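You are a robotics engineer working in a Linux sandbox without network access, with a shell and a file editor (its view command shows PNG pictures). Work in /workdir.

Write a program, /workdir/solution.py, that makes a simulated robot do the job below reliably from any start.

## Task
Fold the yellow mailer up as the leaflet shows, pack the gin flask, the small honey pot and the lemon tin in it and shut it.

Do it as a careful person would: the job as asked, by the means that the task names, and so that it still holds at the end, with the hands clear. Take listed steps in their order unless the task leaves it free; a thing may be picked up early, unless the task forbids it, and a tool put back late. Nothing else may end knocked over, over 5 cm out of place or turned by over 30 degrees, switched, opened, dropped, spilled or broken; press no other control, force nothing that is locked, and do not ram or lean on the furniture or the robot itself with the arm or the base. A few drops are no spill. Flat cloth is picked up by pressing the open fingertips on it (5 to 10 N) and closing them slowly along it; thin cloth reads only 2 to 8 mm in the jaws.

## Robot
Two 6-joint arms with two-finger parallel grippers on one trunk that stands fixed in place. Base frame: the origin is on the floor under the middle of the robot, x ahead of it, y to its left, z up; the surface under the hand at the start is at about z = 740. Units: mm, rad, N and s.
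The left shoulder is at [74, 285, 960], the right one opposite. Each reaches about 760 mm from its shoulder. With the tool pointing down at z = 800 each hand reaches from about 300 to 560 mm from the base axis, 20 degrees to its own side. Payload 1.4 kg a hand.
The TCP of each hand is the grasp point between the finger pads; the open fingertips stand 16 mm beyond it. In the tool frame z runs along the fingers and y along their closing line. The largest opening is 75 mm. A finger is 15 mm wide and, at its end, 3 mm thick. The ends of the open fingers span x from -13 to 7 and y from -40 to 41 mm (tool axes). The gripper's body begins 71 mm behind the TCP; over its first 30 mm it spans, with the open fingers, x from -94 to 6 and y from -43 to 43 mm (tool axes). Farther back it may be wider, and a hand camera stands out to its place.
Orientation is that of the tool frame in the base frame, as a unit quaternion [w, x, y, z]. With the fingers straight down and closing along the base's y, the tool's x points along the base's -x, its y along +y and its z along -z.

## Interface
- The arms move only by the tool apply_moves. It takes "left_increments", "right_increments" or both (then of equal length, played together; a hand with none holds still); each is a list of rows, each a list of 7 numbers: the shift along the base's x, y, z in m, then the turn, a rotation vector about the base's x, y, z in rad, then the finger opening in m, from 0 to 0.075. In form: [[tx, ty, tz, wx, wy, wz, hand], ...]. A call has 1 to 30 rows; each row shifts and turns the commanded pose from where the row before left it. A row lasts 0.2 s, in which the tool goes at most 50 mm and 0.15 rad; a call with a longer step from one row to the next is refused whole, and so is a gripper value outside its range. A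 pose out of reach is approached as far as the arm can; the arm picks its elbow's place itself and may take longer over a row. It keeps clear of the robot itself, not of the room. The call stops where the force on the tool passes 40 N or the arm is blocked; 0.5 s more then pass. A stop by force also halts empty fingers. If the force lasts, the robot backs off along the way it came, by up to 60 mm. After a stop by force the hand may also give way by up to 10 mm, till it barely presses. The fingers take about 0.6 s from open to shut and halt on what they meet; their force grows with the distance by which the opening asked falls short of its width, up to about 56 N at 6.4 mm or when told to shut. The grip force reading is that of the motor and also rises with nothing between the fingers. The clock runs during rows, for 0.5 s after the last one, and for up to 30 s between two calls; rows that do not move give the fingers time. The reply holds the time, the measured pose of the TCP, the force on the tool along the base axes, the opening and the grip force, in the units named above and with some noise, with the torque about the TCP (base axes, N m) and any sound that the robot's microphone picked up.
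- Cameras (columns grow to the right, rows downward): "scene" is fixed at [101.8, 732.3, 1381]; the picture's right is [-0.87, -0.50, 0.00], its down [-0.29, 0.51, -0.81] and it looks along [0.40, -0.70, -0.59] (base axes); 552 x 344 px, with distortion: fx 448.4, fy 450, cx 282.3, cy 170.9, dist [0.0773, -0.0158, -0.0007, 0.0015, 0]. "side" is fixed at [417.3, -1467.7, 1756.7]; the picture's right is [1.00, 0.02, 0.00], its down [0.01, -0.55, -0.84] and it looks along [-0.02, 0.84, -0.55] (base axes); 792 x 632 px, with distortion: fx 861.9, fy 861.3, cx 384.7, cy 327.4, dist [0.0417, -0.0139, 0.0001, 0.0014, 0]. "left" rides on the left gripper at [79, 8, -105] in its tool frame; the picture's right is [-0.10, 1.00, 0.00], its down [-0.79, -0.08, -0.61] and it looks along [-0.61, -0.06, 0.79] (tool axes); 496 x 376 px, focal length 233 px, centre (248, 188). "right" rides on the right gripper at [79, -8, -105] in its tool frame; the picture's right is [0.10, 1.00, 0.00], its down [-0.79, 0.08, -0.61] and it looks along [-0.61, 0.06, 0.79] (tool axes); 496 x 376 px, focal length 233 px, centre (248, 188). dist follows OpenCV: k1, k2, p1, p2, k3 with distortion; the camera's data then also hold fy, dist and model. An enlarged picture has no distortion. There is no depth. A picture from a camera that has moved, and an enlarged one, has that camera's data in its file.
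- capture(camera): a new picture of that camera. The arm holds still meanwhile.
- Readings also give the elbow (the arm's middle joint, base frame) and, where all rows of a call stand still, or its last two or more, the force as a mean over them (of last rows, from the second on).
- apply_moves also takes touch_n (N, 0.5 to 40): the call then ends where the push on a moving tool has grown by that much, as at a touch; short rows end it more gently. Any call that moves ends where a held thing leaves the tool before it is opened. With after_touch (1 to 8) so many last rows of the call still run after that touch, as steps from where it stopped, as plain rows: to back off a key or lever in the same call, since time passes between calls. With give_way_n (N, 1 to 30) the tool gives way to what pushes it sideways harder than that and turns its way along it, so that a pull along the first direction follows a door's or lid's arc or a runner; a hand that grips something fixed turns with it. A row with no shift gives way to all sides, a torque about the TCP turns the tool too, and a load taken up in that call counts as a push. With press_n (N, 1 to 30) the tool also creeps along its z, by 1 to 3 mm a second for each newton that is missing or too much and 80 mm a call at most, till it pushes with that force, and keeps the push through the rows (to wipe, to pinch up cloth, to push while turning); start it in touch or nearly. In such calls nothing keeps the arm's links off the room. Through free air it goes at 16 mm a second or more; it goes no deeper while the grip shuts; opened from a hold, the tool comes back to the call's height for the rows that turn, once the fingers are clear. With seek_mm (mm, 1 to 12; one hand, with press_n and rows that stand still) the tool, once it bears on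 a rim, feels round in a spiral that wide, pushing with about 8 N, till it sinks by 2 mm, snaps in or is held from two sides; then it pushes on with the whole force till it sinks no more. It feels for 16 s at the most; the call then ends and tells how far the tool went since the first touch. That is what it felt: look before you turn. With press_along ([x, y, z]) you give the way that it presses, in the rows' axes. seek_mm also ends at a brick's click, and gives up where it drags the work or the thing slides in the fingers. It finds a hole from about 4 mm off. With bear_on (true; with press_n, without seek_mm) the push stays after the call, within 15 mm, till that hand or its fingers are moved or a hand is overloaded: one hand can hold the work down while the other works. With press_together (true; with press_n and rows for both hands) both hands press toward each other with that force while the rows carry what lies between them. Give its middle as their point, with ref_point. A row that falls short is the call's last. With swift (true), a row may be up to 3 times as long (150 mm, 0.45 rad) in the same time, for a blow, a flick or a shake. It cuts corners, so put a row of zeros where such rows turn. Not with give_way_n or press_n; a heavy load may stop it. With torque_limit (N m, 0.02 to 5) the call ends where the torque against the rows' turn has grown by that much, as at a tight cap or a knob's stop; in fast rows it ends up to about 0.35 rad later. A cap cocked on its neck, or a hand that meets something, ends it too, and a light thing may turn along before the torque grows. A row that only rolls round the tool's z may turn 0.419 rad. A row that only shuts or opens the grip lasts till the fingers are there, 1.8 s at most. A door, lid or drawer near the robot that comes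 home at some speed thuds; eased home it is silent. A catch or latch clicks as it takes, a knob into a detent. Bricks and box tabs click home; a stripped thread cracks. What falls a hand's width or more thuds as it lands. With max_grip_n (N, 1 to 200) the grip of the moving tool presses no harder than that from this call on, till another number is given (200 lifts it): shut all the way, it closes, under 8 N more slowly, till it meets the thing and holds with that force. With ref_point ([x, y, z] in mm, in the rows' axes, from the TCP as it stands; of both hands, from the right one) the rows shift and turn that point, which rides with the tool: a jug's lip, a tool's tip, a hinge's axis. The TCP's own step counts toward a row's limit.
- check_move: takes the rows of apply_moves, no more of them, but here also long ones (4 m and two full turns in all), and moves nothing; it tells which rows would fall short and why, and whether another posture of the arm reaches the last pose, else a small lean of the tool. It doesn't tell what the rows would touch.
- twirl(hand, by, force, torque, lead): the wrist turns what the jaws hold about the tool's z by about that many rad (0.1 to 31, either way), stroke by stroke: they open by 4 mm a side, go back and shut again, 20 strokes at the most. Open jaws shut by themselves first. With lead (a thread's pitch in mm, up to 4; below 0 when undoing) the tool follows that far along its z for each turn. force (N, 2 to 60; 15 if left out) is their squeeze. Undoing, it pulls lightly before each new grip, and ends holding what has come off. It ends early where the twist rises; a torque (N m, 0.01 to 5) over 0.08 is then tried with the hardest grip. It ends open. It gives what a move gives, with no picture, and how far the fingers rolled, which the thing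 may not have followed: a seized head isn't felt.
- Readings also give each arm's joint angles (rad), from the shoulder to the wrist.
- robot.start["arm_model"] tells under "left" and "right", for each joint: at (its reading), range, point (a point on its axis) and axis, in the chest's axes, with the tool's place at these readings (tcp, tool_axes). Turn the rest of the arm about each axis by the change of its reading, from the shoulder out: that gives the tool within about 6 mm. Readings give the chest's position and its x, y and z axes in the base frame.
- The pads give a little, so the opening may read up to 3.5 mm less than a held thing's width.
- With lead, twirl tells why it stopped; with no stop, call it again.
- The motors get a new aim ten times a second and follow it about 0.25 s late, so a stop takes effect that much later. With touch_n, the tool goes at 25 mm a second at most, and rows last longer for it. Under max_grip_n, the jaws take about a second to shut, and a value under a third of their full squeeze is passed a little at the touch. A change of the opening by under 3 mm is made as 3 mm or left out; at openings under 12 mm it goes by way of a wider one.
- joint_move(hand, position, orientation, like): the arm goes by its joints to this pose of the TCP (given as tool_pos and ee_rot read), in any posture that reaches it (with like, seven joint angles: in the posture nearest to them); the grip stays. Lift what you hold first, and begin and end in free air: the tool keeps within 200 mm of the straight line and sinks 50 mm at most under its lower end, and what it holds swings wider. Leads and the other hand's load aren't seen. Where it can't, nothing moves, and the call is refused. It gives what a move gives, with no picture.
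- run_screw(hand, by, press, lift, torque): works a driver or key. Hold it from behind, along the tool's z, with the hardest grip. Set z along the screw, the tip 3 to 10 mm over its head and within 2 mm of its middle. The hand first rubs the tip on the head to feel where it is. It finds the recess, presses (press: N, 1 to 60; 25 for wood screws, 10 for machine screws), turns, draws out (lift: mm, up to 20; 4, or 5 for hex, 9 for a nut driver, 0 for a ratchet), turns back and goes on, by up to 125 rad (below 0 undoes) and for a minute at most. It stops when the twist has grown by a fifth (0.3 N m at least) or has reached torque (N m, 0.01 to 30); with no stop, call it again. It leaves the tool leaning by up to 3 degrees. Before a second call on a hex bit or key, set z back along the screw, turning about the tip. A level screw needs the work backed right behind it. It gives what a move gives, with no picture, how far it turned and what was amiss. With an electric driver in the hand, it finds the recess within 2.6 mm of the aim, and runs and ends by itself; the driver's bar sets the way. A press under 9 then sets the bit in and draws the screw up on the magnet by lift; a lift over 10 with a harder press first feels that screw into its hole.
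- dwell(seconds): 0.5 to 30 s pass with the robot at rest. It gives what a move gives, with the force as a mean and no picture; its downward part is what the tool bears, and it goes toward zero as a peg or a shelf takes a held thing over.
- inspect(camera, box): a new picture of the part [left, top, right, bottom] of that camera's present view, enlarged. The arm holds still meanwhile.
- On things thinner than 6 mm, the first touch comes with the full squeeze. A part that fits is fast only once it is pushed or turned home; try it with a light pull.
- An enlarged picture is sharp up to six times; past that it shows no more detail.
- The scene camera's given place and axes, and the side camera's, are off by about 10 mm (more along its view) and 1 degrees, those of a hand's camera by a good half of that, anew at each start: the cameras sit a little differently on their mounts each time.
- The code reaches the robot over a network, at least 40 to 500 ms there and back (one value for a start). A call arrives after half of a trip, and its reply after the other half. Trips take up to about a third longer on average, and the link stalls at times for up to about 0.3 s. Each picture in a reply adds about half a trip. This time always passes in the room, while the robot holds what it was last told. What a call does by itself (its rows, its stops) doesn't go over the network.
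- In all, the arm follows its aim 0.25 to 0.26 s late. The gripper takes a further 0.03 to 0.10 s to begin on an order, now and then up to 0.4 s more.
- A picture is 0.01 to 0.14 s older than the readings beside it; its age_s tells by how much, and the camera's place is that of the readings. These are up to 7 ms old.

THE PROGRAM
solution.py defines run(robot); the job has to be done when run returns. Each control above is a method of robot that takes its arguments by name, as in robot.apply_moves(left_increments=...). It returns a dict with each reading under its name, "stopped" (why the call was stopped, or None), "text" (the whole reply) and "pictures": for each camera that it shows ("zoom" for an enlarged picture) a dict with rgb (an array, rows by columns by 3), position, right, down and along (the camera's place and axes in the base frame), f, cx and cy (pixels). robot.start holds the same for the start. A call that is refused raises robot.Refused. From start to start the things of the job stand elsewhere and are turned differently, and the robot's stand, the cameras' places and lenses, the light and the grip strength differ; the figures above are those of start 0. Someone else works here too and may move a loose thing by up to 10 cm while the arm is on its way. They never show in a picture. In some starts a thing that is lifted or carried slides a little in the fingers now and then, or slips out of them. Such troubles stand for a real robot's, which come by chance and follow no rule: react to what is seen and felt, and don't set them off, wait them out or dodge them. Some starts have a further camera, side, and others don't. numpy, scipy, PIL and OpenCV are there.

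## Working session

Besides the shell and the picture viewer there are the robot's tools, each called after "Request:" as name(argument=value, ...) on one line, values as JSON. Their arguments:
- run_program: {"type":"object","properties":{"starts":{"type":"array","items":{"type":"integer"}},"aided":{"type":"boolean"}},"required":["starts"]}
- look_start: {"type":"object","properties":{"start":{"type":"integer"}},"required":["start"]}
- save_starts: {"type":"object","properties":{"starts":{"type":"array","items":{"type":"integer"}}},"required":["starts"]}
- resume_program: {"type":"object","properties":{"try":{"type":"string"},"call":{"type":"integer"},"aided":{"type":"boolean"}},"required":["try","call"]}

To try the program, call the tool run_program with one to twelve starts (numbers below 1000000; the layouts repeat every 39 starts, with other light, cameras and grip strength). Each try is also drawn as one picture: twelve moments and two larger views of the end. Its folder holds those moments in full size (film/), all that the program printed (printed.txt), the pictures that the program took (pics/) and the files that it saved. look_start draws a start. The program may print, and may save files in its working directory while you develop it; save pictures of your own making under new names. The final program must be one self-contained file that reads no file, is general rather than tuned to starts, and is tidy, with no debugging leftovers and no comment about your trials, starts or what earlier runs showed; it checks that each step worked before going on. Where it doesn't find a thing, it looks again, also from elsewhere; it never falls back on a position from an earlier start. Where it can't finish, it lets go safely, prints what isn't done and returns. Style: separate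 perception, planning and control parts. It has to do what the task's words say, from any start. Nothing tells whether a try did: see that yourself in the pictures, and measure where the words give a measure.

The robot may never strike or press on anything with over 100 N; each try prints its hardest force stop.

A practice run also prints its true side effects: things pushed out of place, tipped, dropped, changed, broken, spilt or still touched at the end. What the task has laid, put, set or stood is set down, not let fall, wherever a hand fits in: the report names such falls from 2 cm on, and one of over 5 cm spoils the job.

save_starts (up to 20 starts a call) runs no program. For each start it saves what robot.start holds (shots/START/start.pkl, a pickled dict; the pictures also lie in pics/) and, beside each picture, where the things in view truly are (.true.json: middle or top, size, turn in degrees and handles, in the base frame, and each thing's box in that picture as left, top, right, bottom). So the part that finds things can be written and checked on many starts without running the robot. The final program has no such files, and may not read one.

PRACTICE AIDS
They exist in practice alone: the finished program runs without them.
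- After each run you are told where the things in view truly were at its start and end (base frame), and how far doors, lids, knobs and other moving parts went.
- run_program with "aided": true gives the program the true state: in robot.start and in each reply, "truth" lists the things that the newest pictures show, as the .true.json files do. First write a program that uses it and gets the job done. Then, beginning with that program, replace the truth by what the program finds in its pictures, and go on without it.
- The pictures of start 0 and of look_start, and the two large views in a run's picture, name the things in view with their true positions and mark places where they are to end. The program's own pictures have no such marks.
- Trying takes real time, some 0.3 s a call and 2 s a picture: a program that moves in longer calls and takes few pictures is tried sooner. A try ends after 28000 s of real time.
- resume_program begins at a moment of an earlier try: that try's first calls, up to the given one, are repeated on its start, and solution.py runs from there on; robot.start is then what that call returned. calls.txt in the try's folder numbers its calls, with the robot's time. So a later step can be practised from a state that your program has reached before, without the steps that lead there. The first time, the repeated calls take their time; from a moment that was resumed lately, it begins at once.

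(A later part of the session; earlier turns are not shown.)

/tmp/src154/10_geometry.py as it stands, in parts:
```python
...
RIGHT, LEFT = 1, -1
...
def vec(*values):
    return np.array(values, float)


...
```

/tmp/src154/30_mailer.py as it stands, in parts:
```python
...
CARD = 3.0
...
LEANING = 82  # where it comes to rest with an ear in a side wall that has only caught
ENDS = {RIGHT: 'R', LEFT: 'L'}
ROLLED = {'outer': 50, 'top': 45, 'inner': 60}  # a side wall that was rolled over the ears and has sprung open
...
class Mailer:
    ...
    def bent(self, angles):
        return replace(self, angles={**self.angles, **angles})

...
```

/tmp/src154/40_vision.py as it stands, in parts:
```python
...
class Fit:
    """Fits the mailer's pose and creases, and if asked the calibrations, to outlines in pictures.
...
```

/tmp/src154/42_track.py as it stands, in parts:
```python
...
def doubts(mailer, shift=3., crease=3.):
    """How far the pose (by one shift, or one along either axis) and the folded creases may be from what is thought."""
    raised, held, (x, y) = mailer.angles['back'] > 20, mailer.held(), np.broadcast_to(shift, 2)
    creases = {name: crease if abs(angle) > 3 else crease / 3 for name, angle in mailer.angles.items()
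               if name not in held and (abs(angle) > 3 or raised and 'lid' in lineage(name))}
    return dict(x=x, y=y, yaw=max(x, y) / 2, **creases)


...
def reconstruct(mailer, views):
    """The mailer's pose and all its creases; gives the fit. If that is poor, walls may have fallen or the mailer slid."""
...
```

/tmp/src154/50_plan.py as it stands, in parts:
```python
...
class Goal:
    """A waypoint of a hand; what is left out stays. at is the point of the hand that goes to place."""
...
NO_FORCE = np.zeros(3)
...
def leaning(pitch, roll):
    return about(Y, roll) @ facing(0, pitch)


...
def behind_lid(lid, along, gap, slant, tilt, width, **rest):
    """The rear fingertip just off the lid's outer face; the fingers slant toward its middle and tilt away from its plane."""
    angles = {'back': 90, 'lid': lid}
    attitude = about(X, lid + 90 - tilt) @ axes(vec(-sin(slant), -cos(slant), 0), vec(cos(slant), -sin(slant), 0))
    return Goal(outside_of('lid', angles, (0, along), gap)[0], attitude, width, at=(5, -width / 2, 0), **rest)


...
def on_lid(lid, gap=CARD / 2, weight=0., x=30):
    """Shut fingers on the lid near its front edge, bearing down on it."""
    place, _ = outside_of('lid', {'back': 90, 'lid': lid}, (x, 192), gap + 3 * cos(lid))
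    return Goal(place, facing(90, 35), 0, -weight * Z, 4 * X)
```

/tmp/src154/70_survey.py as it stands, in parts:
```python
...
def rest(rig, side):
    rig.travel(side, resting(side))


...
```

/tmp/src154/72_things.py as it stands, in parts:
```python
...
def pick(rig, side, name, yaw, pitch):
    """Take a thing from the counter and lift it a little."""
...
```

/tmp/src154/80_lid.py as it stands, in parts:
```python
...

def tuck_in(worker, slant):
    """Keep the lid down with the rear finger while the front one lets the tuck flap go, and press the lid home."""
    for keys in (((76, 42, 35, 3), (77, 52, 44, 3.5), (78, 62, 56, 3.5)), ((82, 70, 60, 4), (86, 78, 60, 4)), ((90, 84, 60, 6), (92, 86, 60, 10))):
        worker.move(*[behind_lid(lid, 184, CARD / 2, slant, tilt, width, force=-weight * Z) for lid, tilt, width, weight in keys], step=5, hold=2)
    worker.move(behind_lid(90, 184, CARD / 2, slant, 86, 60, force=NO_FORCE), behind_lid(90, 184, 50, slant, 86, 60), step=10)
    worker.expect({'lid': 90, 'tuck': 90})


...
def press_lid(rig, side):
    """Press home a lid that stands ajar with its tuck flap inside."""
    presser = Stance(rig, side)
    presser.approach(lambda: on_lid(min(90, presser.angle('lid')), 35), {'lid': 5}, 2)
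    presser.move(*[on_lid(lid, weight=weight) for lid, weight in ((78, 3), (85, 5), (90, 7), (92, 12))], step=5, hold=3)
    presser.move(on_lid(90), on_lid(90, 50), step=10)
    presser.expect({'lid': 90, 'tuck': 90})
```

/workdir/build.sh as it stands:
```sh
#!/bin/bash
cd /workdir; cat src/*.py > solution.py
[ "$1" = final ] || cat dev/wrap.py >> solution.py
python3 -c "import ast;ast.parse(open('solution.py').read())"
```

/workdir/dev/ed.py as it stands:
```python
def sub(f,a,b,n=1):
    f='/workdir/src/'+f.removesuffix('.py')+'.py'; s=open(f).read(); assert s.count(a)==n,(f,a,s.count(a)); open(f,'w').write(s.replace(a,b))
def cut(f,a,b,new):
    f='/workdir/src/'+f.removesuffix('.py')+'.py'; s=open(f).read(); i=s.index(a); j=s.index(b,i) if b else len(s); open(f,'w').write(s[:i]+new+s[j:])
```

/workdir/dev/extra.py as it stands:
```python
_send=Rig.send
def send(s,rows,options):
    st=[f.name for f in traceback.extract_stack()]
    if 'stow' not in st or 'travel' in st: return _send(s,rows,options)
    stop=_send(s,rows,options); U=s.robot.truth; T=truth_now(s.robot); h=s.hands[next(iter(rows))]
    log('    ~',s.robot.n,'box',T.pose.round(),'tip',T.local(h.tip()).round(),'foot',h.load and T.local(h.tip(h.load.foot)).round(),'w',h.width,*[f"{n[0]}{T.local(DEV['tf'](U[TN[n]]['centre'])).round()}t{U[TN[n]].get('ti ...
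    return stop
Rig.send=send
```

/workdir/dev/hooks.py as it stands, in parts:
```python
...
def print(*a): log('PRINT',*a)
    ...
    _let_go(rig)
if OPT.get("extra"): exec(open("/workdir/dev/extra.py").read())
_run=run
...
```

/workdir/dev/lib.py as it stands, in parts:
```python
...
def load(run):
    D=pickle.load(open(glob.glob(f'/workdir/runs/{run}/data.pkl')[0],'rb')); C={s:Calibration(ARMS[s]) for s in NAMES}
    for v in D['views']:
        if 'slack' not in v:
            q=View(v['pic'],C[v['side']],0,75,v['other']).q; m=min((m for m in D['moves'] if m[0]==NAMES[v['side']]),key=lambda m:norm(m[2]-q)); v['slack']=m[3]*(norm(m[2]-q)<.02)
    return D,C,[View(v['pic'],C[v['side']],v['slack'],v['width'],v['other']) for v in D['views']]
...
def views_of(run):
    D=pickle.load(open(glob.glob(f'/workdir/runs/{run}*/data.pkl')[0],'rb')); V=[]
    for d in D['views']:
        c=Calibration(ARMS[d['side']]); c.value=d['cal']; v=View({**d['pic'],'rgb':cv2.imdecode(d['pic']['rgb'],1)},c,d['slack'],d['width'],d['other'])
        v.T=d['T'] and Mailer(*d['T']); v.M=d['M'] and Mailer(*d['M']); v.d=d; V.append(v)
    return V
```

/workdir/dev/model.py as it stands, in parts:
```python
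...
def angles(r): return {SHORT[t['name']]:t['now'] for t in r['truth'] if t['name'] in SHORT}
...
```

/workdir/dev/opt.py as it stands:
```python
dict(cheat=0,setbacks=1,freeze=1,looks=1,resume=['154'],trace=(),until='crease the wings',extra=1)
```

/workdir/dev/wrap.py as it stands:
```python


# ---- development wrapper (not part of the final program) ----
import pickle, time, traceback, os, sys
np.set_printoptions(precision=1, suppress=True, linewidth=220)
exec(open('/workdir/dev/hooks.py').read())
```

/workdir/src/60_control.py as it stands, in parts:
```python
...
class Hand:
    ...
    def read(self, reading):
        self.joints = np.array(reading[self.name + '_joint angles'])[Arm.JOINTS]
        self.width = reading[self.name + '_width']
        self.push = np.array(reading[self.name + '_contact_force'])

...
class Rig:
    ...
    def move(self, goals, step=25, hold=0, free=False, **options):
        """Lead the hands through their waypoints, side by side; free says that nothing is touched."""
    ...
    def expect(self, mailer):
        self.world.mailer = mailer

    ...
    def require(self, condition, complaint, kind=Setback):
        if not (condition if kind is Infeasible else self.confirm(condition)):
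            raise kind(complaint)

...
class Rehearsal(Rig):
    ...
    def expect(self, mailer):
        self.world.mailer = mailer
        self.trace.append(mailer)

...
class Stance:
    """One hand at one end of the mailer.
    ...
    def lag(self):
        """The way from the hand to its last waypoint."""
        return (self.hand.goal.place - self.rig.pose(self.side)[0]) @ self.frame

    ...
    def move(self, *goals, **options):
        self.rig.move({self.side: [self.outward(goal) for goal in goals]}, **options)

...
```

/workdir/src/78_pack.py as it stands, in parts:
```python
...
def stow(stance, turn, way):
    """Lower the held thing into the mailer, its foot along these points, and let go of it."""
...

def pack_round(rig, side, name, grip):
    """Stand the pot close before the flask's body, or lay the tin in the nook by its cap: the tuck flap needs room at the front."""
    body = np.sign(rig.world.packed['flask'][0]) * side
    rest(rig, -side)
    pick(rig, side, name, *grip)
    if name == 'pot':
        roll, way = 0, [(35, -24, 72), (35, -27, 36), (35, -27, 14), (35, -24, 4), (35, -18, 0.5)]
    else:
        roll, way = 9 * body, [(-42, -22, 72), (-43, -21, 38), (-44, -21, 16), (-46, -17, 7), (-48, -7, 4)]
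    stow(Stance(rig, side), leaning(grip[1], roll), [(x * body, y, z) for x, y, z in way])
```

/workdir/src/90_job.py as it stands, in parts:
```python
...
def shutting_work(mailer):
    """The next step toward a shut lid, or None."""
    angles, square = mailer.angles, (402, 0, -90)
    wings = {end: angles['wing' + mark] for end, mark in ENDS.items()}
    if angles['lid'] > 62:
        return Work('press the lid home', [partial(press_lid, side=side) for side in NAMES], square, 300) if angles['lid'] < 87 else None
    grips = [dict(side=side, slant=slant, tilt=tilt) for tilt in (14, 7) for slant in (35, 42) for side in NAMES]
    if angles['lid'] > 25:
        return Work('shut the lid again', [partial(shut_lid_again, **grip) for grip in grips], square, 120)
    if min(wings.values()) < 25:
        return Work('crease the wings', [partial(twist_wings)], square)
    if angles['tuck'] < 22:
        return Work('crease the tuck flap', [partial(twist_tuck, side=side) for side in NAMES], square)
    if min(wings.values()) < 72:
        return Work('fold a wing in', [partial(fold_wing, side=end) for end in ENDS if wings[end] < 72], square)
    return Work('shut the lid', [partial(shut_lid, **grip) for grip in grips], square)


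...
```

```bash
cd /workdir; grep "~\|DO\|STOCK\|PRINT\|look" runs/156_start198/log.txt | sed 's/\.0//g; s/\.\([] ]\)/\1/g; s/  */ /g' | cut -c1-190; sed -n 1,40p src/20_arm.py | grep -n "TIP\|FINGER" ; grep -n "def tool" -A6 src/*.py
```

```text
490 DO pack_round s=1 n=tin g=[15 26] 0.1s
 504 v1 look stow r q0.90/175 d[-0.4 0.7 0.3] tip[ 0 -0.1 0.1] err[ 3 -0.8 1.1] 
 ~ 505 box [ 399 -1 -120] tip [ 44 -15 80] foot [ 46 -21 73] w 50.3 f[-13 22 12]t0 p[-36 -24 18]t0 t[ 42 -21 84]t9
 ~ 506 box [ 399 -1 -120] tip [ 46 -15 46] foot [ 47 -21 39] w 50.3 f[-13 22 12]t0 p[-36 -24 18]t0 t[ 44 -21 50]t9
 ~ 507 box [ 399 -1 -120] tip [ 47 -14 25] foot [ 48 -20 17] w 50.3 f[-13 22 12]t0 p[-36 -24 18]t0 t[ 45 -21 28]t9
 ~ 508 box [ 399 -1 -120] tip [ 50 -11 16] foot [ 51 -17 9] w 50.3 f[-13 25 12]t0 p[-36 -24 18]t0 t[ 47 -19 20]t9
 ~ 509 box [ 406 -6 -116] tip [ 49 -14 14] foot [ 50 -20 7] w 50.3 f[-14 24 12]t0 p[-36 -24 18]t0 t[ 46 -20 18]t9
 ~ 510 box [ 406 -6 -116] tip [ 50 -14 14] foot None w 50.3 f[-14 25 12]t0 p[-36 -24 18]t0 t[ 48 -21 16]t9
 ~ 511 box [ 406 -9 -116] tip [ 48 -15 12] foot None w 62.3 f[-17 25 12]t0 p[-37 -24 18]t0 t[ 49 -21 10]t0
 ~ 512 box [ 406 -9 -116] tip [ 42 -21 82] foot None w 62.3 f[-17 25 12]t0 p[-37 -24 18]t0 t[ 49 -21 10]t0
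 517 v3 STOCK q0.92 [ 402 -10 -115] err[ 2.5 -2.9 0.6] | lid=-0 tuck=-0 wR=1 wL=1 flask[-17 25 12]y-0 pot[-37 -24 18] tin[ 49 -21 10]
6:TIP = 16.0
28:FINGER = HULL[:, 1] != 0
40:    HAND = vec(44, 0, 166.35 + TIP)
src/10_geometry.py:91:def tool(yaw=0, pitch=0, roll=0):
src/10_geometry.py-92-    """Fingers down and camera toward the robot; then rolled left, pitched forward and yawed."""
src/10_geometry.py-93-    return about(Z, yaw) @ about(Y, -pitch) @ about(X, roll) @ np.diag([-1., 1, -1])
src/10_geometry.py-94-
src/10_geometry.py-95-
src/10_geometry.py-96-def between(keys, counts):
src/10_geometry.py-97-    """Rows that lead from each key row to the next in so many steps."""
```

```bash
cd /workdir; cat dev/lib.py | cut -c1-260; cat > /tmp/a.py <<'E'
import sys,pickle,glob,re
exec(open('/workdir/dev/lib.py').read())
for d in sorted(glob.glob('runs/154_start*')+glob.glob('runs/145_start*')+glob.glob('runs/13[18]_start*')):
    D=pickle.load(open(d+'/data.pkl','rb')); cs=[c for c in D['cmd'] if c[-1]=='tuck_in']
    if len(cs)<4: continue
    V=views_of(d[5:]); k=[i for i,v in enumerate(D['views']) if v['n']>cs[-1][0]][:2]
    if len(k)<2: continue
    vs=[V[i] for i in k]; M=vs[0].M; M.locked=(1,-1)
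    f=reconstruct(M,vs); 
    alt=[Fit(f.mailer.bent({'lid':a,'tuck':180-a}),doubts(f.mailer,3,4),vs,wobble=2) for a in (76,83,91)]
    print(d[5:],'lag %.0f'%cs[-2][8][2],'true %.0f'%vs[1].T.angles['lid'],'fit %.1f q%.2f'%(f.mailer.angles['lid'],f.quality),*['| %.1f %d q%.2f'%(a.mailer.angles['lid'],a.found,a.quality) for a in alt],flush=True)
E
OMP_NUM_THREADS=1 python3 /tmp/a.py
```

```text
import glob,pickle,json,time,sys
exec(''.join(open(f).read() for f in sorted(glob.glob('/workdir/src/*.py'))))
np.set_printoptions(precision=1,suppress=True,linewidth=220)
def start(k): return pickle.load(open(f'/workdir/shots/{k%39}/start.pkl','rb'))
def truths(k):
    T={}
    for f in glob.glob(f'/workdir/shots/{k%39}/pics/*.true.json'): T.update({t['name']:t for t in json.load(open(f))['things']})
    return T
class Fake:
    """perfect robot without pictures"""
    class Refused(Exception): pass
    def __init__(s,k): s.start=start(k); s.r=dict(s.start); s.rows=0
    def apply_moves(s,**kw):
        for side,h in NAMES.items():
            if h+'_increments' in kw:
                A=ARMS[side]; p,R=A.pose(np.array(s.r[h+'_joint angles'])[A.JOINTS]); p=p-16*R[:,2]
                for r in kw[h+'_increments']: p=p+1000*np.array(r[:3]); R=rotation_of(np.array(r[3:6]))@R; s.rows+=1
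                s.r[h+'_joint angles']=np.insert(A.solve(p+16*R[:,2],R)[0],2,0); s.r[h+'_width']=r[6]*1000
        return s.r
    def capture(s,camera): return s.start
exec(open('/workdir/dev/truth.py').read())
def load(run):
    D=pickle.load(open(glob.glob(f'/workdir/runs/{run}/data.pkl')[0],'rb')); C={s:Calibration(ARMS[s]) for s in NAMES}
    for v in D['views']:
        if 'slack' not in v:
            q=View(v['pic'],C[v['side']],0,75,v['other']).q; m=min((m for m in D['moves'] if m[0]==NAMES[v['side']]),key=lambda m:norm(m[2]-q)); v['slack']=m[3]*(norm(m[2]-q)<.02)
    return D,C,[View(v['pic'],C[v['side']],v['slack'],v['width'],v['other']) for v in D['views']]
def calibrated(k):
    D,C,V=load(f'094_start{k}'); m,c,n=pickle.load(open('/workdir/dev/cal094.pkl','rb'))[k]; M=Mailer(*m); T=true_mailer(D['views'][-1]['truth'],True)
    for s in C: C[s].value=c[s]
    for v,a in zip(V,n): v.nudge=a; v.aim(); v.mask()
    return D,V,M,(lambda p:M.centre+about(Z,M.yaw-T.yaw)@(vec(*p)-T.centre)),M.yaw-T.yaw
def views_of(run):
    D=pickle.load(open(glob.glob(f'/workdir/runs/{run}*/data.pkl')[0],'rb')); V=[]
    for d in D['views']:
        c=Calibration(ARMS[d['side']]); c.value=d['cal']; v=View({**d['pic'],'rgb':cv2.imdecode(d['pic']['rgb'],1)},c,d['slack'],d['width'],d['other'])
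        v.T=d['T'] and Mailer(*d['T']); v.M=d['M'] and Mailer(*d['M']); v.d=d; V.append(v)
    return V
131_start39 lag -17 true 75 fit 93.9 q0.93 | 76.4 614 q0.99 | 76.4 636 q0.99 | 93.4 595 q0.93
131_start60 lag 2 true 91 fit 103.9 q0.99 | 84.9 613 q0.98 | 85.0 616 q0.98 | 92.4 627 q0.99
131_start63 lag 2 true 91 fit 94.8 q0.99 | 85.0 622 q0.99 | 85.1 623 q0.99 | 92.5 632 q0.99
131_start66 lag 2 true 91 fit 94.6 q0.95 | 84.8 592 q0.94 | 85.0 592 q0.94 | 92.0 602 q0.95
131_start68 lag 2 true 91 fit 103.7 q0.99 | 85.0 622 q0.99 | 85.3 620 q0.99 | 92.8 630 q0.99
131_start69 lag 3 true 91 fit 96.8 q0.99 | 84.8 620 q0.99 | 85.0 622 q0.99 | 92.6 631 q0.99
131_start70 lag 2 true 91 fit 92.4 q0.99 | 85.0 627 q0.99 | 85.2 625 q0.99 | 91.6 638 q0.99
131_start71 lag 4 true 91 fit 103.5 q1.00 | 84.7 621 q0.99 | 84.9 622 q0.99 | 92.3 630 q1.00
131_start72 lag -14 true 74 fit 76.0 q0.98 | 75.9 595 q0.98 | 76.0 594 q0.98 | 90.7 577 q0.91
138_start119 lag 2 true 91 fit 103.4 q0.99 | 84.9 621 q0.99 | 85.2 623 q0.99 | 92.5 629 q0.99
138_start126 lag 3 true 91 fit 94.8 q0.98 | 84.9 615 q0.97 | 85.1 618 q0.98 | 92.5 626 q0.98
138_start136 lag 1 true 91 fit 96.2 q0.99 | 85.1 622 q0.99 | 85.3 626 q0.99 | 92.6 632 q0.99
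138_start140 lag 4 true 91 fit 95.4 q0.99 | 85.0 621 q0.99 | 85.2 620 q0.99 | 92.9 631 q0.99
138_start152 lag -2 true 56 fit 57.9 q0.93 | 58.2 465 q0.80 | 86.7 410 q0.72 | 94.7 410 q0.79
145_start159 lag 2 true 91 fit 95.0 q0.99 | 84.8 616 q0.98 | 85.0 616 q0.98 | 92.5 625 q0.99
145_start160 lag 3 true 91 fit 96.1 q0.99 | 84.9 621 q0.99 | 85.1 621 q0.99 | 92.7 628 q0.99
145_start162 lag 2 true 91 fit 95.0 q0.99 | 84.9 622 q0.99 | 85.1 625 q0.99 | 93.3 632 q0.99
145_start181 lag 3 true 92 fit 92.0 q0.98 | 85.0 589 q0.97 | 85.1 591 q0.97 | 95.2 543 q0.98
145_start189 lag 2 true 91 fit 102.9 q0.98 | 85.1 616 q0.98 | 85.2 620 q0.98 | 92.0 626 q0.99
145_start193 lag 3 true 91 fit 96.4 q0.99 | 84.8 622 q0.99 | 85.1 621 q0.99 | 92.6 629 q0.99
154_start195 lag 2 true 92 fit 95.3 q1.00 | 84.8 621 q0.99 | 85.0 624 q0.99 | 92.4 631 q1.00
154_start196 lag 3 true 91 fit 95.3 q0.99 | 84.8 622 q0.99 | 84.9 622 q0.99 | 92.2 631 q0.99
154_start197 lag 1 true 91 fit 94.9 q0.99 | 84.9 620 q0.99 | 85.1 623 q0.99 | 92.8 629 q1.00
154_start198 lag -9 true 82 fit 93.8 q0.97 | 83.5 606 q0.97 | 83.6 605 q0.97 | 91.9 615 q0.97
154_start199 lag 2 true 91 fit 96.2 q0.99 | 85.0 624 q0.99 | 85.2 623 q0.99 | 92.8 632 q0.99
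154_start201 lag 3 true 91 fit 94.2 q0.99 | 84.9 620 q0.99 | 85.2 618 q0.99 | 92.9 629 q0.99
154_start202 lag 2 true 91 fit 94.3 q0.99 | 84.8 627 q0.99 | 85.2 628 q0.99 | 92.6 638 q0.99
154_start203 lag 2 true 91 fit 95.6 q0.99 | 84.8 623 q0.99 | 85.0 624 q0.99 | 91.8 630 q0.99
154_start204 lag 3 true 91 fit 95.3 q0.99 | 84.7 626 q0.99 | 84.9 622 q0.99 | 92.1 633 q0.99
154_start205 lag 3 true 91 fit 95.6 q0.99 | 84.7 624 q0.99 | 84.9 622 q0.99 | 92.7 632 q0.99
154_start206 lag 2 true 91 fit 94.7 q0.98 | 84.6 619 q0.98 | 84.8 616 q0.98 | 92.9 626 q0.98
```

```bash
cd /workdir; cat > /tmp/e.py <<'E'
exec(open('/workdir/dev/ed.py').read())
cut('78_pack.py','def pack_round',None,'''def pack_round(rig, side, name, grip):
    """Stand the pot close before the flask's body, or lay the tin in the nook by its cap: the tuck flap needs room at the front."""
    stance, body = Stance(rig, side), np.sign(rig.world.packed['flask'][0]) * side
    rest(rig, -side)
    pick(rig, side, name, *grip)
    if name == 'pot':
        roll, way = 0, [(35, -24, 72), (35, -27, 36), (35, -27, 14), (35, -24, 4), (35, -18, 0.5)]
    else:
        roll, way = 9 * body, [(-42, -22, 72), (-43, -21, 38), (-44, -21, 16), (-45, -19, 7), (-47, -16, 4)]
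    stow(stance, leaning(grip[1], roll), [(x * body, y, z) for x, y, z in way])
    if name == 'tin':
        draw_back(stance, -46 * body)


def draw_back(stance, x):
    """Bear on the tin with shut fingers and draw it deeper into the nook, where no finger fits beside it."""
    def aim(y, z, **rest):
        return Goal((x, y, z), width=0, at=5 * X, **rest)

    stance.move(aim(-25, 50), aim(-25, 28), step=10, free=True)
    stance.move(aim(-25, 20), Goal(force=-5 * Z), aim(-16, 20), step=3, hold=1)
    stance.move(aim(-16, 22, force=NO_FORCE), aim(-24, 80), step=15)
''') if 0 else None
s=open('/workdir/src/78_pack.py').read()
s=s[:s.index('def pack_round')]+'''def draw_back(stance, x):
    """Bear on the tin with shut fingers and draw it deeper into the nook, where no finger fits beside it."""
    def aim(y, z, **rest):
        return Goal((x, y, z), width=0, at=5 * X, **rest)

    stance.move(aim(-25, 50), aim(-25, 28), step=10, free=True)
    stance.move(aim(-25, 20), Goal(force=-5 * Z), aim(-16, 20), step=3, hold=1)
    stance.move(aim(-16, 22, force=NO_FORCE), aim(-24, 80), step=15)


def pack_round(rig, side, name, grip):
    """Stand the pot close before the flask's body, or lay the tin in the nook by its cap: the tuck flap needs room at the front."""
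    stance, body = Stance(rig, side), np.sign(rig.world.packed['flask'][0]) * side
    rest(rig, -side)
    pick(rig, side, name, *grip)
    if name == 'pot':
        roll, way = 0, [(35, -24, 72), (35, -27, 36), (35, -27, 14), (35, -24, 4), (35, -18, 0.5)]
    else:
        roll, way = 9 * body, [(-42, -22, 72), (-43, -21, 38), (-44, -21, 16), (-45, -19, 7), (-47, -16, 4)]
    stow(stance, leaning(grip[1], roll), [(x * body, y, z) for x, y, z in way])
    if name == 'tin':
        draw_back(stance, -46 * body)
'''
open('/workdir/src/78_pack.py','w').write(s)
sub('80_lid.py','''def tuck_in(worker, slant):''','''def feel_lid(stance, *retreat):
    """Tell by how far short the pressing fingers stand whether the lid is home, and take them off it."""
    lid = min(90, 90 + stance.lag()[2])
    stance.move(*retreat, step=10)
    stance.expect({'lid': lid, 'tuck': 180 - lid})
    stance.rig.require(lid > SHUT, 'the lid does not go home')


def tuck_in(worker, slant):''')
sub('80_lid.py','''    worker.move(behind_lid(90, 184, CARD / 2, slant, 86, 60, force=NO_FORCE), behind_lid(90, 184, 50, slant, 86, 60), step=10)
    worker.expect({'lid': 90, 'tuck': 90})
''','''    feel_lid(worker, behind_lid(90, 184, CARD / 2, slant, 86, 60, force=NO_FORCE), behind_lid(90, 184, 50, slant, 86, 60))
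''')
sub('80_lid.py','''    presser.move(on_lid(90), on_lid(90, 50), step=10)
    presser.expect({'lid': 90, 'tuck': 90})''','''    feel_lid(presser, on_lid(90), on_lid(90, 50))''')
sub('30_mailer.py',"ENDS = {RIGHT","SHUT = 87  # from this angle on, the lid is home\nENDS = {RIGHT")
sub('90_job.py',"if angles['lid'] < 87 else None","if angles['lid'] < SHUT else None")
E
grep -c "draw_back\|feel_lid" src/78_pack.py src/80_lid.py; python3 /tmp/e.py; sed -i "s/if 'stow' not in st or 'travel' in st/if not {'stow','draw_back'}\&set(st) or 'travel' in st/" dev/extra.py; ./build.sh; grep -n "draw_back\|feel_lid" src/*.py | cut -c1-100
```

```text
src/78_pack.py:0
src/80_lid.py:0
src/78_pack.py:53:def draw_back(stance, x):
src/78_pack.py:74:        draw_back(stance, -46 * body)
src/80_lid.py:134:def feel_lid(stance, *retreat):
src/80_lid.py:146:    feel_lid(worker, behind_lid(90, 184, CARD / 2, slant, 86, 60, force=NO_FORCE),
src/80_lid.py:175:    feel_lid(presser, on_lid(90), on_lid(90, 50))
```

Request:
resume_program(try="154_start198", call=490, aided=true)

```text
start 198: the program ran to its end; ended at 1220 s after 30 calls; force stops 0; side effects: none; picture: runs/157_start198/film.png
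truly, at the start (base frame, mm): yellow mailer middle [313.0, -54.0, 741.0], turned -86.0 degrees; gin flask middle [350.0, 309.0, 751.0], turned -67.0 degrees; yellow mailer inside top [317.0, -54.0, 743.0], turned -86.0 degrees; small honey pot middle [252.0, -378.0, 756.0], turned 10.0 degrees; lemon tin middle [386.0, -423.0, 749.0], turned 128.0 degrees; yellow mailer left outer wall middle [305.0, 68.0, 741.0], turned to -0.0 degrees (shut 90.0, open 0.0); yellow mailer left front ear middle [224.0, 54.0, 741.0], turned to -0.0 degrees (shut 90.0, open 0.0); yellow mailer left wall top middle [303.0, 100.0, 741.0], turned to 0.0 degrees (shut 90.0, open 0.0); yellow mailer front wall middle [230.0, -60.0, 741.0], turned to 0.0 degrees (shut 90.0, open 0.0); yellow mailer left inner wall middle [301.0, 132.0, 741.0], turned to 0.0 degrees (shut 90.0, open 0.0); yellow mailer left back ear middle [387.0, 64.0, 741.0], turned to 0.0 degrees (shut 90.0, open 0.0); yellow mailer back wall middle [396.0, -49.0, 741.0], turned to -0.0 degrees (shut 90.0, open 0.0); yellow mailer right inner wall middle [325.0, -241.0, 741.0], turned to 0.0 degrees (shut 90.0, open 0.0); yellow mailer left lid wing middle [471.0, 59.0, 741.0], turned to 0.0 degrees (shut 90.0, open 0.0); yellow mailer right wall top middle [323.0, -209.0, 741.0], turned to 0.0 degrees (shut 90.0, open 0.0); yellow mailer right front ear middle [239.0, -173.0, 741.0], turned to -0.0 degrees (shut 90.0, open 0.0)
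truly, at the end (base frame, mm): yellow mailer middle [402.0, -8.0, 741.0], turned -120.0 degrees; gin flask middle [433.0, -5.0, 754.0], turned 150.0 degrees; yellow mailer inside top [405.0, -10.0, 743.0], turned -120.0 degrees; small honey pot middle [400.0, 36.0, 759.0], turned -61.0 degrees; lemon tin middle [361.0, -40.0, 752.0], turned 84.0 degrees; yellow mailer right lid wing middle [398.0, -125.0, 853.0], turned to 0.9 degrees (shut 90.0, open 0.0); yellow mailer tuck flap middle [450.0, -36.0, 930.0], turned to -0.0 degrees (shut 90.0, open 0.0); yellow mailer right wall top middle [357.0, -86.0, 800.0], turned to 80.9 degrees (shut 90.0, open 0.0); yellow mailer lid middle [450.0, -35.0, 852.0], turned to -0.1 degrees (shut 90.0, open 0.0); yellow mailer right outer wall middle [355.0, -89.0, 771.0], turned to 89.6 degrees (shut 90.0, open 0.0); yellow mailer left wall top middle [447.0, 70.0, 800.0], turned to 81.3 degrees (shut 90.0, open 0.0); yellow mailer right inner wall middle [359.0, -83.0, 772.0], turned to 98.3 degrees (shut 90.0, open 0.0); yellow mailer left lid wing middle [501.0, 54.0, 853.0], turned to 1.2 degrees (shut 90.0, open 0.0); yellow mailer left inner wall middle [445.0, 67.0, 772.0], turned to 97.9 degrees (shut 90.0, open 0.0); yellow mailer left outer wall middle [448.0, 73.0, 771.0], turned to 89.6 degrees (shut 90.0, open 0.0); yellow mailer front wall middle [355.0, 19.0, 770.0], turned to 89.4 degrees (shut 90.0, open 0.0)
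truly, parts that move: yellow mailer left outer wall turns from 90 (shut) to 0 (open) degrees: -0 at the start, -0 to 89.6 on the way, 89.6 at the end; yellow mailer left front ear turns from 90 (shut) to 0 (open) degrees: -0 at the start, -0 to -0 on the way, -0 at the end; yellow mailer left wall top turns from 90 (shut) to 0 (open) degrees: 0 at the start, 0 to 81.3 on the way, 81.3 at the end; yellow mailer front wall turns from 90 (shut) to 0 (open) degrees: 0 at the start, 0 to 89.4 on the way, 89.4 at the end; yellow mailer left inner wall turns from 90 (shut) to 0 (open) degrees: 0 at the start, 0 to 97.9 on the way, 97.9 at the end; yellow mailer left back ear turns from 90 (shut) to 0 (open) degrees: 0 at the start, 0 to 89.5 on the way, 89.5 at the end; yellow mailer back wall turns from 90 (shut) to 0 (open) degrees: -0 at the start, -0 to 89.5 on the way, 89.5 at the end; yellow mailer right inner wall turns from 90 (shut) to 0 (open) degrees: 0 at the start, 0 to 98.3 on the way, 98.3 at the end
```

```bash
cd /workdir; cat > cl.sh <<'E'
#!/bin/bash
grep "$2" runs/$1*/log.txt | sed 's/\.0//g; s/\.\([] ]\)/\1/g; s/  */ /g' | cut -c1-${3:-170}
E
chmod +x cl.sh; ./cl.sh 157 "~\|DO\|STOCK\|PRINT\|look"
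```

```text
490 DO pack_round s=1 n=tin g=[15 26] 0.1s
 504 v1 look stow r q0.92/168 d[-0.4 0.5 0.4] tip[ 0 -0 0.1] err[ 3 -0.9 1.1] 
 ~ 505 box [ 399 -1 -120] tip [ 45 -15 78] foot [ 46 -21 71] w 50.4 f[-13 22 12]t0 p[-36 -24 18]t0 t[ 43 -22 82]t9
 ~ 506 box [ 399 -1 -120] tip [ 47 -15 45] foot [ 48 -21 39] w 50.4 f[-13 22 12]t0 p[-36 -24 18]t0 t[ 44 -21 50]t9
 ~ 507 box [ 399 -1 -120] tip [ 46 -14 24] foot [ 48 -20 18] w 50.4 f[-13 22 12]t0 p[-36 -24 18]t0 t[ 44 -21 28]t9
 ~ 508 box [ 399 -1 -120] tip [ 48 -13 15] foot [ 49 -19 8] w 50.4 f[-13 25 12]t0 p[-36 -24 18]t0 t[ 46 -19 20]t9
 ~ 509 box [ 399 -2 -119] tip [ 48 -12 13] foot [ 49 -18 7] w 50.4 f[-15 25 12]t0 p[-38 -23 18]t0 t[ 46 -20 18]t9
 ~ 510 box [ 400 -2 -119] tip [ 50 -13 12] foot None w 50.4 f[-13 25 12]t0 p[-36 -23 18]t0 t[ 47 -20 16]t9
 ~ 511 box [ 399 -4 -119] tip [ 47 -12 12] foot None w 62.4 f[-18 25 12]t0 p[-37 -24 18]t0 t[ 48 -20 10]t0
 ~ 512 box [ 399 -4 -119] tip [ 42 -18 82] foot None w 62.4 f[-18 25 12]t0 p[-37 -24 18]t0 t[ 48 -20 10]t0
 ~ 513 box [ 399 -4 -119] tip [ 46 -22 30] foot None w 19 f[-18 25 12]t0 p[-37 -24 18]t0 t[ 48 -20 10]t0
 ~ 514 box [ 399 -4 -119] tip [ 47 -19 24] foot None w 0 f[-18 25 12]t0 p[-37 -24 18]t0 t[ 48 -20 10]t0
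 ~ 515 box [ 399 -4 -119] tip [ 46 -23 81] foot None w 0 f[-18 25 12]t0 p[-37 -24 18]t0 t[ 48 -20 10]t0
 520 v3 STOCK q0.93 [ 395 -6 -118] err[ 2.9 -2.3 0.7] | lid=-0 tuck=-0 wR=1 wL=1 flask[-18 25 12]y-0 pot[-37 -24 18] tin[ 48 -20 10]
```

```bash
cd /workdir; cat >> dev/extra.py <<'E'
def draw_back(stance,x):
    def aim(y, z, **rest):
        return Goal((x, y, z), width=0, at=5 * X, **rest)
    stance.move(aim(-27, 50), aim(-27, 28), step=10, free=True,hold=2)
    stance.move(aim(-27, 20), Goal(force=-2 * Z), step=3, hold=1)
    for f in (1,2,3,4,5,6):
        stance.move(aim(-18, 20,force=vec(0,f,-2)), step=3, hold=1); log('       f',f,stance.lag())
    stance.move(aim(-16, 22, force=NO_FORCE), aim(-24, 80), step=15)
E
./build.sh
```

```text
(no output)
```

Request:
resume_program(try="157_start198", call=0, aided=true)

```text
refused: call: 1 to 520 in that try
```

Request:
resume_program(try="154_start198", call=490, aided=true)

```text
start 198: the program ran to its end; ended at 1226 s after 36 calls; force stops 0; side effects: none; picture: runs/158_start198/film.png
truly, at the start (base frame, mm): yellow mailer middle [313.0, -54.0, 741.0], turned -86.0 degrees; gin flask middle [350.0, 309.0, 751.0], turned -67.0 degrees; yellow mailer inside top [317.0, -54.0, 743.0], turned -86.0 degrees; small honey pot middle [252.0, -378.0, 756.0], turned 10.0 degrees; lemon tin middle [386.0, -423.0, 749.0], turned 128.0 degrees; yellow mailer left outer wall middle [305.0, 68.0, 741.0], turned to -0.0 degrees (shut 90.0, open 0.0); yellow mailer left front ear middle [224.0, 54.0, 741.0], turned to -0.0 degrees (shut 90.0, open 0.0); yellow mailer left wall top middle [303.0, 100.0, 741.0], turned to 0.0 degrees (shut 90.0, open 0.0); yellow mailer front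 wall middle [230.0, -60.0, 741.0], turned to 0.0 degrees (shut 90.0, open 0.0); yellow mailer left inner wall middle [301.0, 132.0, 741.0], turned to 0.0 degrees (shut 90.0, open 0.0); yellow mailer left back ear middle [387.0, 64.0, 741.0], turned to 0.0 degrees (shut 90.0, open 0.0); yellow mailer back wall middle [396.0, -49.0, 741.0], turned to -0.0 degrees (shut 90.0, open 0.0); yellow mailer right inner wall middle [325.0, -241.0, 741.0], turned to 0.0 degrees (shut 90.0, open 0.0); yellow mailer left lid wing middle [471.0, 59.0, 741.0], turned to 0.0 degrees (shut 90.0, open 0.0); yellow mailer right wall top middle [323.0, -209.0, 741.0], turned to 0.0 degrees (shut 90.0, open 0.0); yellow mailer right front ear middle [239.0, -173.0, 741.0], turned to -0.0 degrees (shut 90.0, open 0.0)
truly, at the end (base frame, mm): yellow mailer middle [402.0, -9.0, 741.0], turned -120.0 degrees; gin flask middle [433.0, -6.0, 754.0], turned 150.0 degrees; yellow mailer inside top [405.0, -11.0, 743.0], turned -120.0 degrees; small honey pot middle [399.0, 36.0, 759.0], turned -62.0 degrees; lemon tin middle [360.0, -40.0, 752.0], turned 84.0 degrees; yellow mailer right lid wing middle [398.0, -126.0, 853.0], turned to 0.9 degrees (shut 90.0, open 0.0); yellow mailer tuck flap middle [453.0, -39.0, 930.0], turned to -0.0 degrees (shut 90.0, open 0.0); yellow mailer right wall top middle [356.0, -87.0, 800.0], turned to 80.9 degrees (shut 90.0, open 0.0); yellow mailer lid middle [451.0, -37.0, 852.0], turned to -1.4 degrees (shut 90.0, open 0.0); yellow mailer right outer wall middle [355.0, -89.0, 771.0], turned to 89.6 degrees (shut 90.0, open 0.0); yellow mailer right inner wall middle [358.0, -83.0, 772.0], turned to 98.3 degrees (shut 90.0, open 0.0); yellow mailer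 left wall top middle [447.0, 69.0, 800.0], turned to 81.4 degrees (shut 90.0, open 0.0); yellow mailer left lid wing middle [502.0, 52.0, 853.0], turned to 1.1 degrees (shut 90.0, open 0.0); yellow mailer left inner wall middle [445.0, 66.0, 772.0], turned to 97.9 degrees (shut 90.0, open 0.0); yellow mailer left outer wall middle [449.0, 72.0, 771.0], turned to 89.6 degrees (shut 90.0, open 0.0); yellow mailer front wall middle [355.0, 19.0, 770.0], turned to 89.4 degrees (shut 90.0, open 0.0)
truly, parts that move: yellow mailer left outer wall turns from 90 (shut) to 0 (open) degrees: -0 at the start, -0 to 89.6 on the way, 89.6 at the end; yellow mailer left front ear turns from 90 (shut) to 0 (open) degrees: -0 at the start, -0 to -0 on the way, -0 at the end; yellow mailer left wall top turns from 90 (shut) to 0 (open) degrees: 0 at the start, 0 to 81.4 on the way, 81.4 at the end; yellow mailer front wall turns from 90 (shut) to 0 (open) degrees: 0 at the start, 0 to 89.4 on the way, 89.4 at the end; yellow mailer left inner wall turns from 90 (shut) to 0 (open) degrees: 0 at the start, 0 to 97.9 on the way, 97.9 at the end; yellow mailer left back ear turns from 90 (shut) to 0 (open) degrees: 0 at the start, 0 to 89.5 on the way, 89.5 at the end; yellow mailer back wall turns from 90 (shut) to 0 (open) degrees: -0 at the start, -0 to 89.5 on the way, 89.3 at the end; yellow mailer right inner wall turns from 90 (shut) to 0 (open) degrees: 0 at the start, 0 to 98.3 on the way, 98.3 at the end
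```

```bash
cd /workdir; ./cl.sh 158 "~\|DO\|STOCK\|PRINT\| f " | tail -18
```

```text
 ~ 511 box [ 399 -5 -119] tip [ 46 -13 13] foot None w 62.4 f[-18 25 12]t0 p[-37 -25 18]t0 t[ 47 -21 10]t0
 ~ 512 box [ 399 -5 -119] tip [ 42 -20 81] foot None w 62.4 f[-18 25 12]t0 p[-37 -25 18]t0 t[ 47 -21 10]t0
 ~ 513 box [ 399 -5 -119] tip [ 46 -24 29] foot None w 18.2 f[-18 25 12]t0 p[-37 -25 18]t0 t[ 47 -21 10]t0
 ~ 514 box [ 399 -5 -119] tip [ 45 -25 24] foot None w 0 f[-18 25 12]t0 p[-37 -25 18]t0 t[ 47 -21 10]t0
 ~ 515 box [ 399 -5 -119] tip [ 46 -12 25] foot None w 0 f[-18 25 12]t0 p[-37 -25 18]t0 t[ 46 -15 10]t0
 f 1 [ 0.3 -2 -2.4]
 ~ 516 box [ 399 -5 -119] tip [44 -7 25] foot None w 0 f[-18 25 12]t0 p[-37 -25 18]t0 t[ 46 -15 10]t0
 f 2 [ 1 -9.3 -2.9]
 ~ 517 box [ 399 -5 -119] tip [43 -1 25] foot None w 0 f[-18 25 12]t0 p[-37 -25 18]t0 t[ 46 -15 10]t0
 f 3 [ 2.1 -15 -2.9]
 ~ 518 box [ 399 -5 -119] tip [43 3 25] foot None w 0 f[-18 25 12]t0 p[-37 -25 18]t0 t[ 47 -15 10]t0
 f 4 [ 2.6 -19.4 -3.3]
 ~ 519 box [ 399 -5 -119] tip [43 6 25] foot None w 0 f[-18 25 12]t0 p[-37 -25 18]t0 t[ 47 -15 10]t0
 f 5 [ 1.8 -22.3 -3.1]
 ~ 520 box [ 399 -5 -119] tip [44 10 26] foot None w 0 f[-18 25 12]t0 p[-37 -25 18]t0 t[ 47 -15 12]t0
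 f 6 [ 1.6 -26.5 -3.4]
 ~ 521 box [ 399 -5 -119] tip [ 45 -21 81] foot None w 0 f[-18 25 12]t0 p[-37 -25 18]t0 t[ 48 -21 10]t0
 526 v3 STOCK q0.90 [ 395 -6 -119] err[ 2.2 -2.6 0.5] | lid=-1 tuck=-0 wR=1 wL=1 flask[-18 25 12]y0 pot[-37 -25 18] tin[ 48 -21 10]
```

```bash
cd /workdir; python3 - <<'E'
s=open('/workdir/dev/extra.py').read(); open('/workdir/dev/extra.py','w').write(s[:s.index('def draw_back')])
exec(open('/workdir/dev/ed.py').read())
sub('78_pack.py','''    stance.move(aim(-25, 50), aim(-25, 28), step=10, free=True)
    stance.move(aim(-25, 20), Goal(force=-5 * Z), aim(-16, 20), step=3, hold=1)
    stance.move(aim(-16, 22, force=NO_FORCE), aim(-24, 80), step=15)
''','''    stance.move(aim(-27, 50), aim(-27, 30), step=10, hold=2, free=True)
    for _ in range(2):
        stance.move(aim(-27, 20), Goal(force=-2 * Z), aim(-18, 20, force=(0, 1, -2)), step=3, hold=1)
        stance.move(aim(-18, 33, force=Y), aim(-27, 33, force=NO_FORCE), step=5)
    stance.move(aim(-27, 80), step=15)
''')
E
./build.sh
```

```text
(no output)
```

Request:
resume_program(try="154_start198", call=490, aided=true)

```text
start 198: the program ran to its end; ended at 1226 s after 33 calls; force stops 0; side effects: none; picture: runs/159_start198/film.png
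truly, at the start (base frame, mm): yellow mailer middle [313.0, -54.0, 741.0], turned -86.0 degrees; gin flask middle [350.0, 309.0, 751.0], turned -67.0 degrees; yellow mailer inside top [317.0, -54.0, 743.0], turned -86.0 degrees; small honey pot middle [252.0, -378.0, 756.0], turned 10.0 degrees; lemon tin middle [386.0, -423.0, 749.0], turned 128.0 degrees; yellow mailer left outer wall middle [305.0, 68.0, 741.0], turned to -0.0 degrees (shut 90.0, open 0.0); yellow mailer left front ear middle [224.0, 54.0, 741.0], turned to -0.0 degrees (shut 90.0, open 0.0); yellow mailer left wall top middle [303.0, 100.0, 741.0], turned to 0.0 degrees (shut 90.0, open 0.0); yellow mailer front wall middle [230.0, -60.0, 741.0], turned to 0.0 degrees (shut 90.0, open 0.0); yellow mailer left inner wall middle [301.0, 132.0, 741.0], turned to 0.0 degrees (shut 90.0, open 0.0); yellow mailer left back ear middle [387.0, 64.0, 741.0], turned to 0.0 degrees (shut 90.0, open 0.0); yellow mailer back wall middle [396.0, -49.0, 741.0], turned to -0.0 degrees (shut 90.0, open 0.0); yellow mailer right inner wall middle [325.0, -241.0, 741.0], turned to 0.0 degrees (shut 90.0, open 0.0); yellow mailer left lid wing middle [471.0, 59.0, 741.0], turned to 0.0 degrees (shut 90.0, open 0.0); yellow mailer right wall top middle [323.0, -209.0, 741.0], turned to 0.0 degrees (shut 90.0, open 0.0); yellow mailer right front ear middle [239.0, -173.0, 741.0], turned to -0.0 degrees (shut 90.0, open 0.0)
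truly, at the end (base frame, mm): yellow mailer middle [402.0, -8.0, 741.0], turned -120.0 degrees; gin flask middle [433.0, -6.0, 754.0], turned 150.0 degrees; yellow mailer inside top [405.0, -10.0, 743.0], turned -120.0 degrees; small honey pot middle [400.0, 36.0, 759.0], turned -61.0 degrees; lemon tin middle [370.0, -45.0, 752.0], turned 83.0 degrees; yellow mailer right lid wing middle [398.0, -125.0, 853.0], turned to 0.9 degrees (shut 90.0, open 0.0); yellow mailer tuck flap middle [450.0, -36.0, 930.0], turned to -0.0 degrees (shut 90.0, open 0.0); yellow mailer right wall top middle [357.0, -86.0, 800.0], turned to 80.9 degrees (shut 90.0, open 0.0); yellow mailer lid middle [450.0, -36.0, 852.0], turned to -0.1 degrees (shut 90.0, open 0.0); yellow mailer right outer wall middle [355.0, -89.0, 771.0], turned to 89.6 degrees (shut 90.0, open 0.0); yellow mailer left wall top middle [447.0, 70.0, 800.0], turned to 81.4 degrees (shut 90.0, open 0.0); yellow mailer right inner wall middle [359.0, -83.0, 772.0], turned to 98.3 degrees (shut 90.0, open 0.0); yellow mailer left lid wing middle [501.0, 54.0, 853.0], turned to 1.1 degrees (shut 90.0, open 0.0); yellow mailer left inner wall middle [445.0, 67.0, 772.0], turned to 97.9 degrees (shut 90.0, open 0.0); yellow mailer left outer wall middle [448.0, 73.0, 771.0], turned to 89.6 degrees (shut 90.0, open 0.0); yellow mailer front wall middle [355.0, 19.0, 770.0], turned to 89.4 degrees (shut 90.0, open 0.0)
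truly, parts that move: yellow mailer left outer wall turns from 90 (shut) to 0 (open) degrees: -0 at the start, -0 to 89.6 on the way, 89.6 at the end; yellow mailer left front ear turns from 90 (shut) to 0 (open) degrees: -0 at the start, -0 to -0 on the way, -0 at the end; yellow mailer left wall top turns from 90 (shut) to 0 (open) degrees: 0 at the start, 0 to 81.4 on the way, 81.4 at the end; yellow mailer front wall turns from 90 (shut) to 0 (open) degrees: 0 at the start, 0 to 89.4 on the way, 89.4 at the end; yellow mailer left inner wall turns from 90 (shut) to 0 (open) degrees: 0 at the start, 0 to 97.9 on the way, 97.9 at the end; yellow mailer left back ear turns from 90 (shut) to 0 (open) degrees: 0 at the start, 0 to 89.5 on the way, 89.5 at the end; yellow mailer back wall turns from 90 (shut) to 0 (open) degrees: -0 at the start, -0 to 89.5 on the way, 89.5 at the end; yellow mailer right inner wall turns from 90 (shut) to 0 (open) degrees: 0 at the start, 0 to 98.3 on the way, 98.3 at the end
```

```bash
cd /workdir; ./cl.sh 159 "~\|DO\|STOCK\|PRINT\| f " | tail -10
```

```text
 ~ 510 box [ 400 -2 -119] tip [ 49 -13 13] foot None w 50.4 f[-13 25 12]t0 p[-36 -23 18]t0 t[ 47 -20 18]t9
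 ~ 511 box [ 399 -4 -119] tip [ 47 -12 12] foot None w 62.3 f[-17 26 12]t0 p[-37 -24 18]t0 t[ 48 -20 10]t0
 ~ 512 box [ 399 -4 -119] tip [ 43 -19 81] foot None w 62.4 f[-17 26 12]t0 p[-37 -24 18]t0 t[ 48 -19 10]t0
 ~ 513 box [ 399 -4 -119] tip [ 47 -25 31] foot None w 16.9 f[-17 26 12]t0 p[-37 -24 18]t0 t[ 48 -20 10]t0
 ~ 514 box [ 399 -4 -119] tip [ 47 -12 25] foot None w 0 f[-17 26 12]t0 p[-37 -24 18]t0 t[ 48 -16 10]t0
 ~ 515 box [ 399 -4 -119] tip [ 48 -24 34] foot None w 0 f[-17 26 12]t0 p[-37 -24 18]t0 t[ 48 -16 10]t0
 ~ 516 box [ 399 -4 -119] tip [ 48 -11 24] foot None w 0 f[-17 26 12]t0 p[-37 -24 18]t0 t[48 -9 10]t0
 ~ 517 box [ 399 -4 -119] tip [ 48 -23 35] foot None w 0 f[-17 26 12]t0 p[-37 -24 18]t0 t[48 -9 10]t0
 ~ 518 box [ 399 -4 -119] tip [ 47 -23 81] foot None w 0 f[-17 26 12]t0 p[-37 -24 18]t0 t[48 -9 10]t0
 523 v3 STOCK q0.92 [ 395 -5 -119] err[ 2.6 -2.4 0.6] | lid=-0 tuck=-0 wR=1 wL=1 flask[-17 26 12]y-0 pot[-37 -24 18] tin[48 -9 10]
```

```bash
cd /workdir
echo "dict(cheat=0,setbacks=6,freeze=0,looks=1,resume=['160'],trace=('stand_walls','crease_side','roll_side','squeeze_side','bear_down','lower_lid','tuck_in'),until='x')" > dev/opt.py; ./build.sh; OMP_NUM_THREADS=1 timeout 500 python3 dev/sim.py q 12 13 14 19 | cut -c1-150
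```

```text
12 rows 5725 cpu 5 n 23 slides 4 parks 1 [402.   0. -90.] 
13 rows 5829 cpu 5 n 24 slides 4 parks 2 [402.   0. -90.] 
14 rows 5970 cpu 6 n 24 slides 4 parks 2 [402.   0. -90.] 
19 rows 5942 cpu 7 n 24 slides 5 parks 1 [402.   0. 270.] 
```

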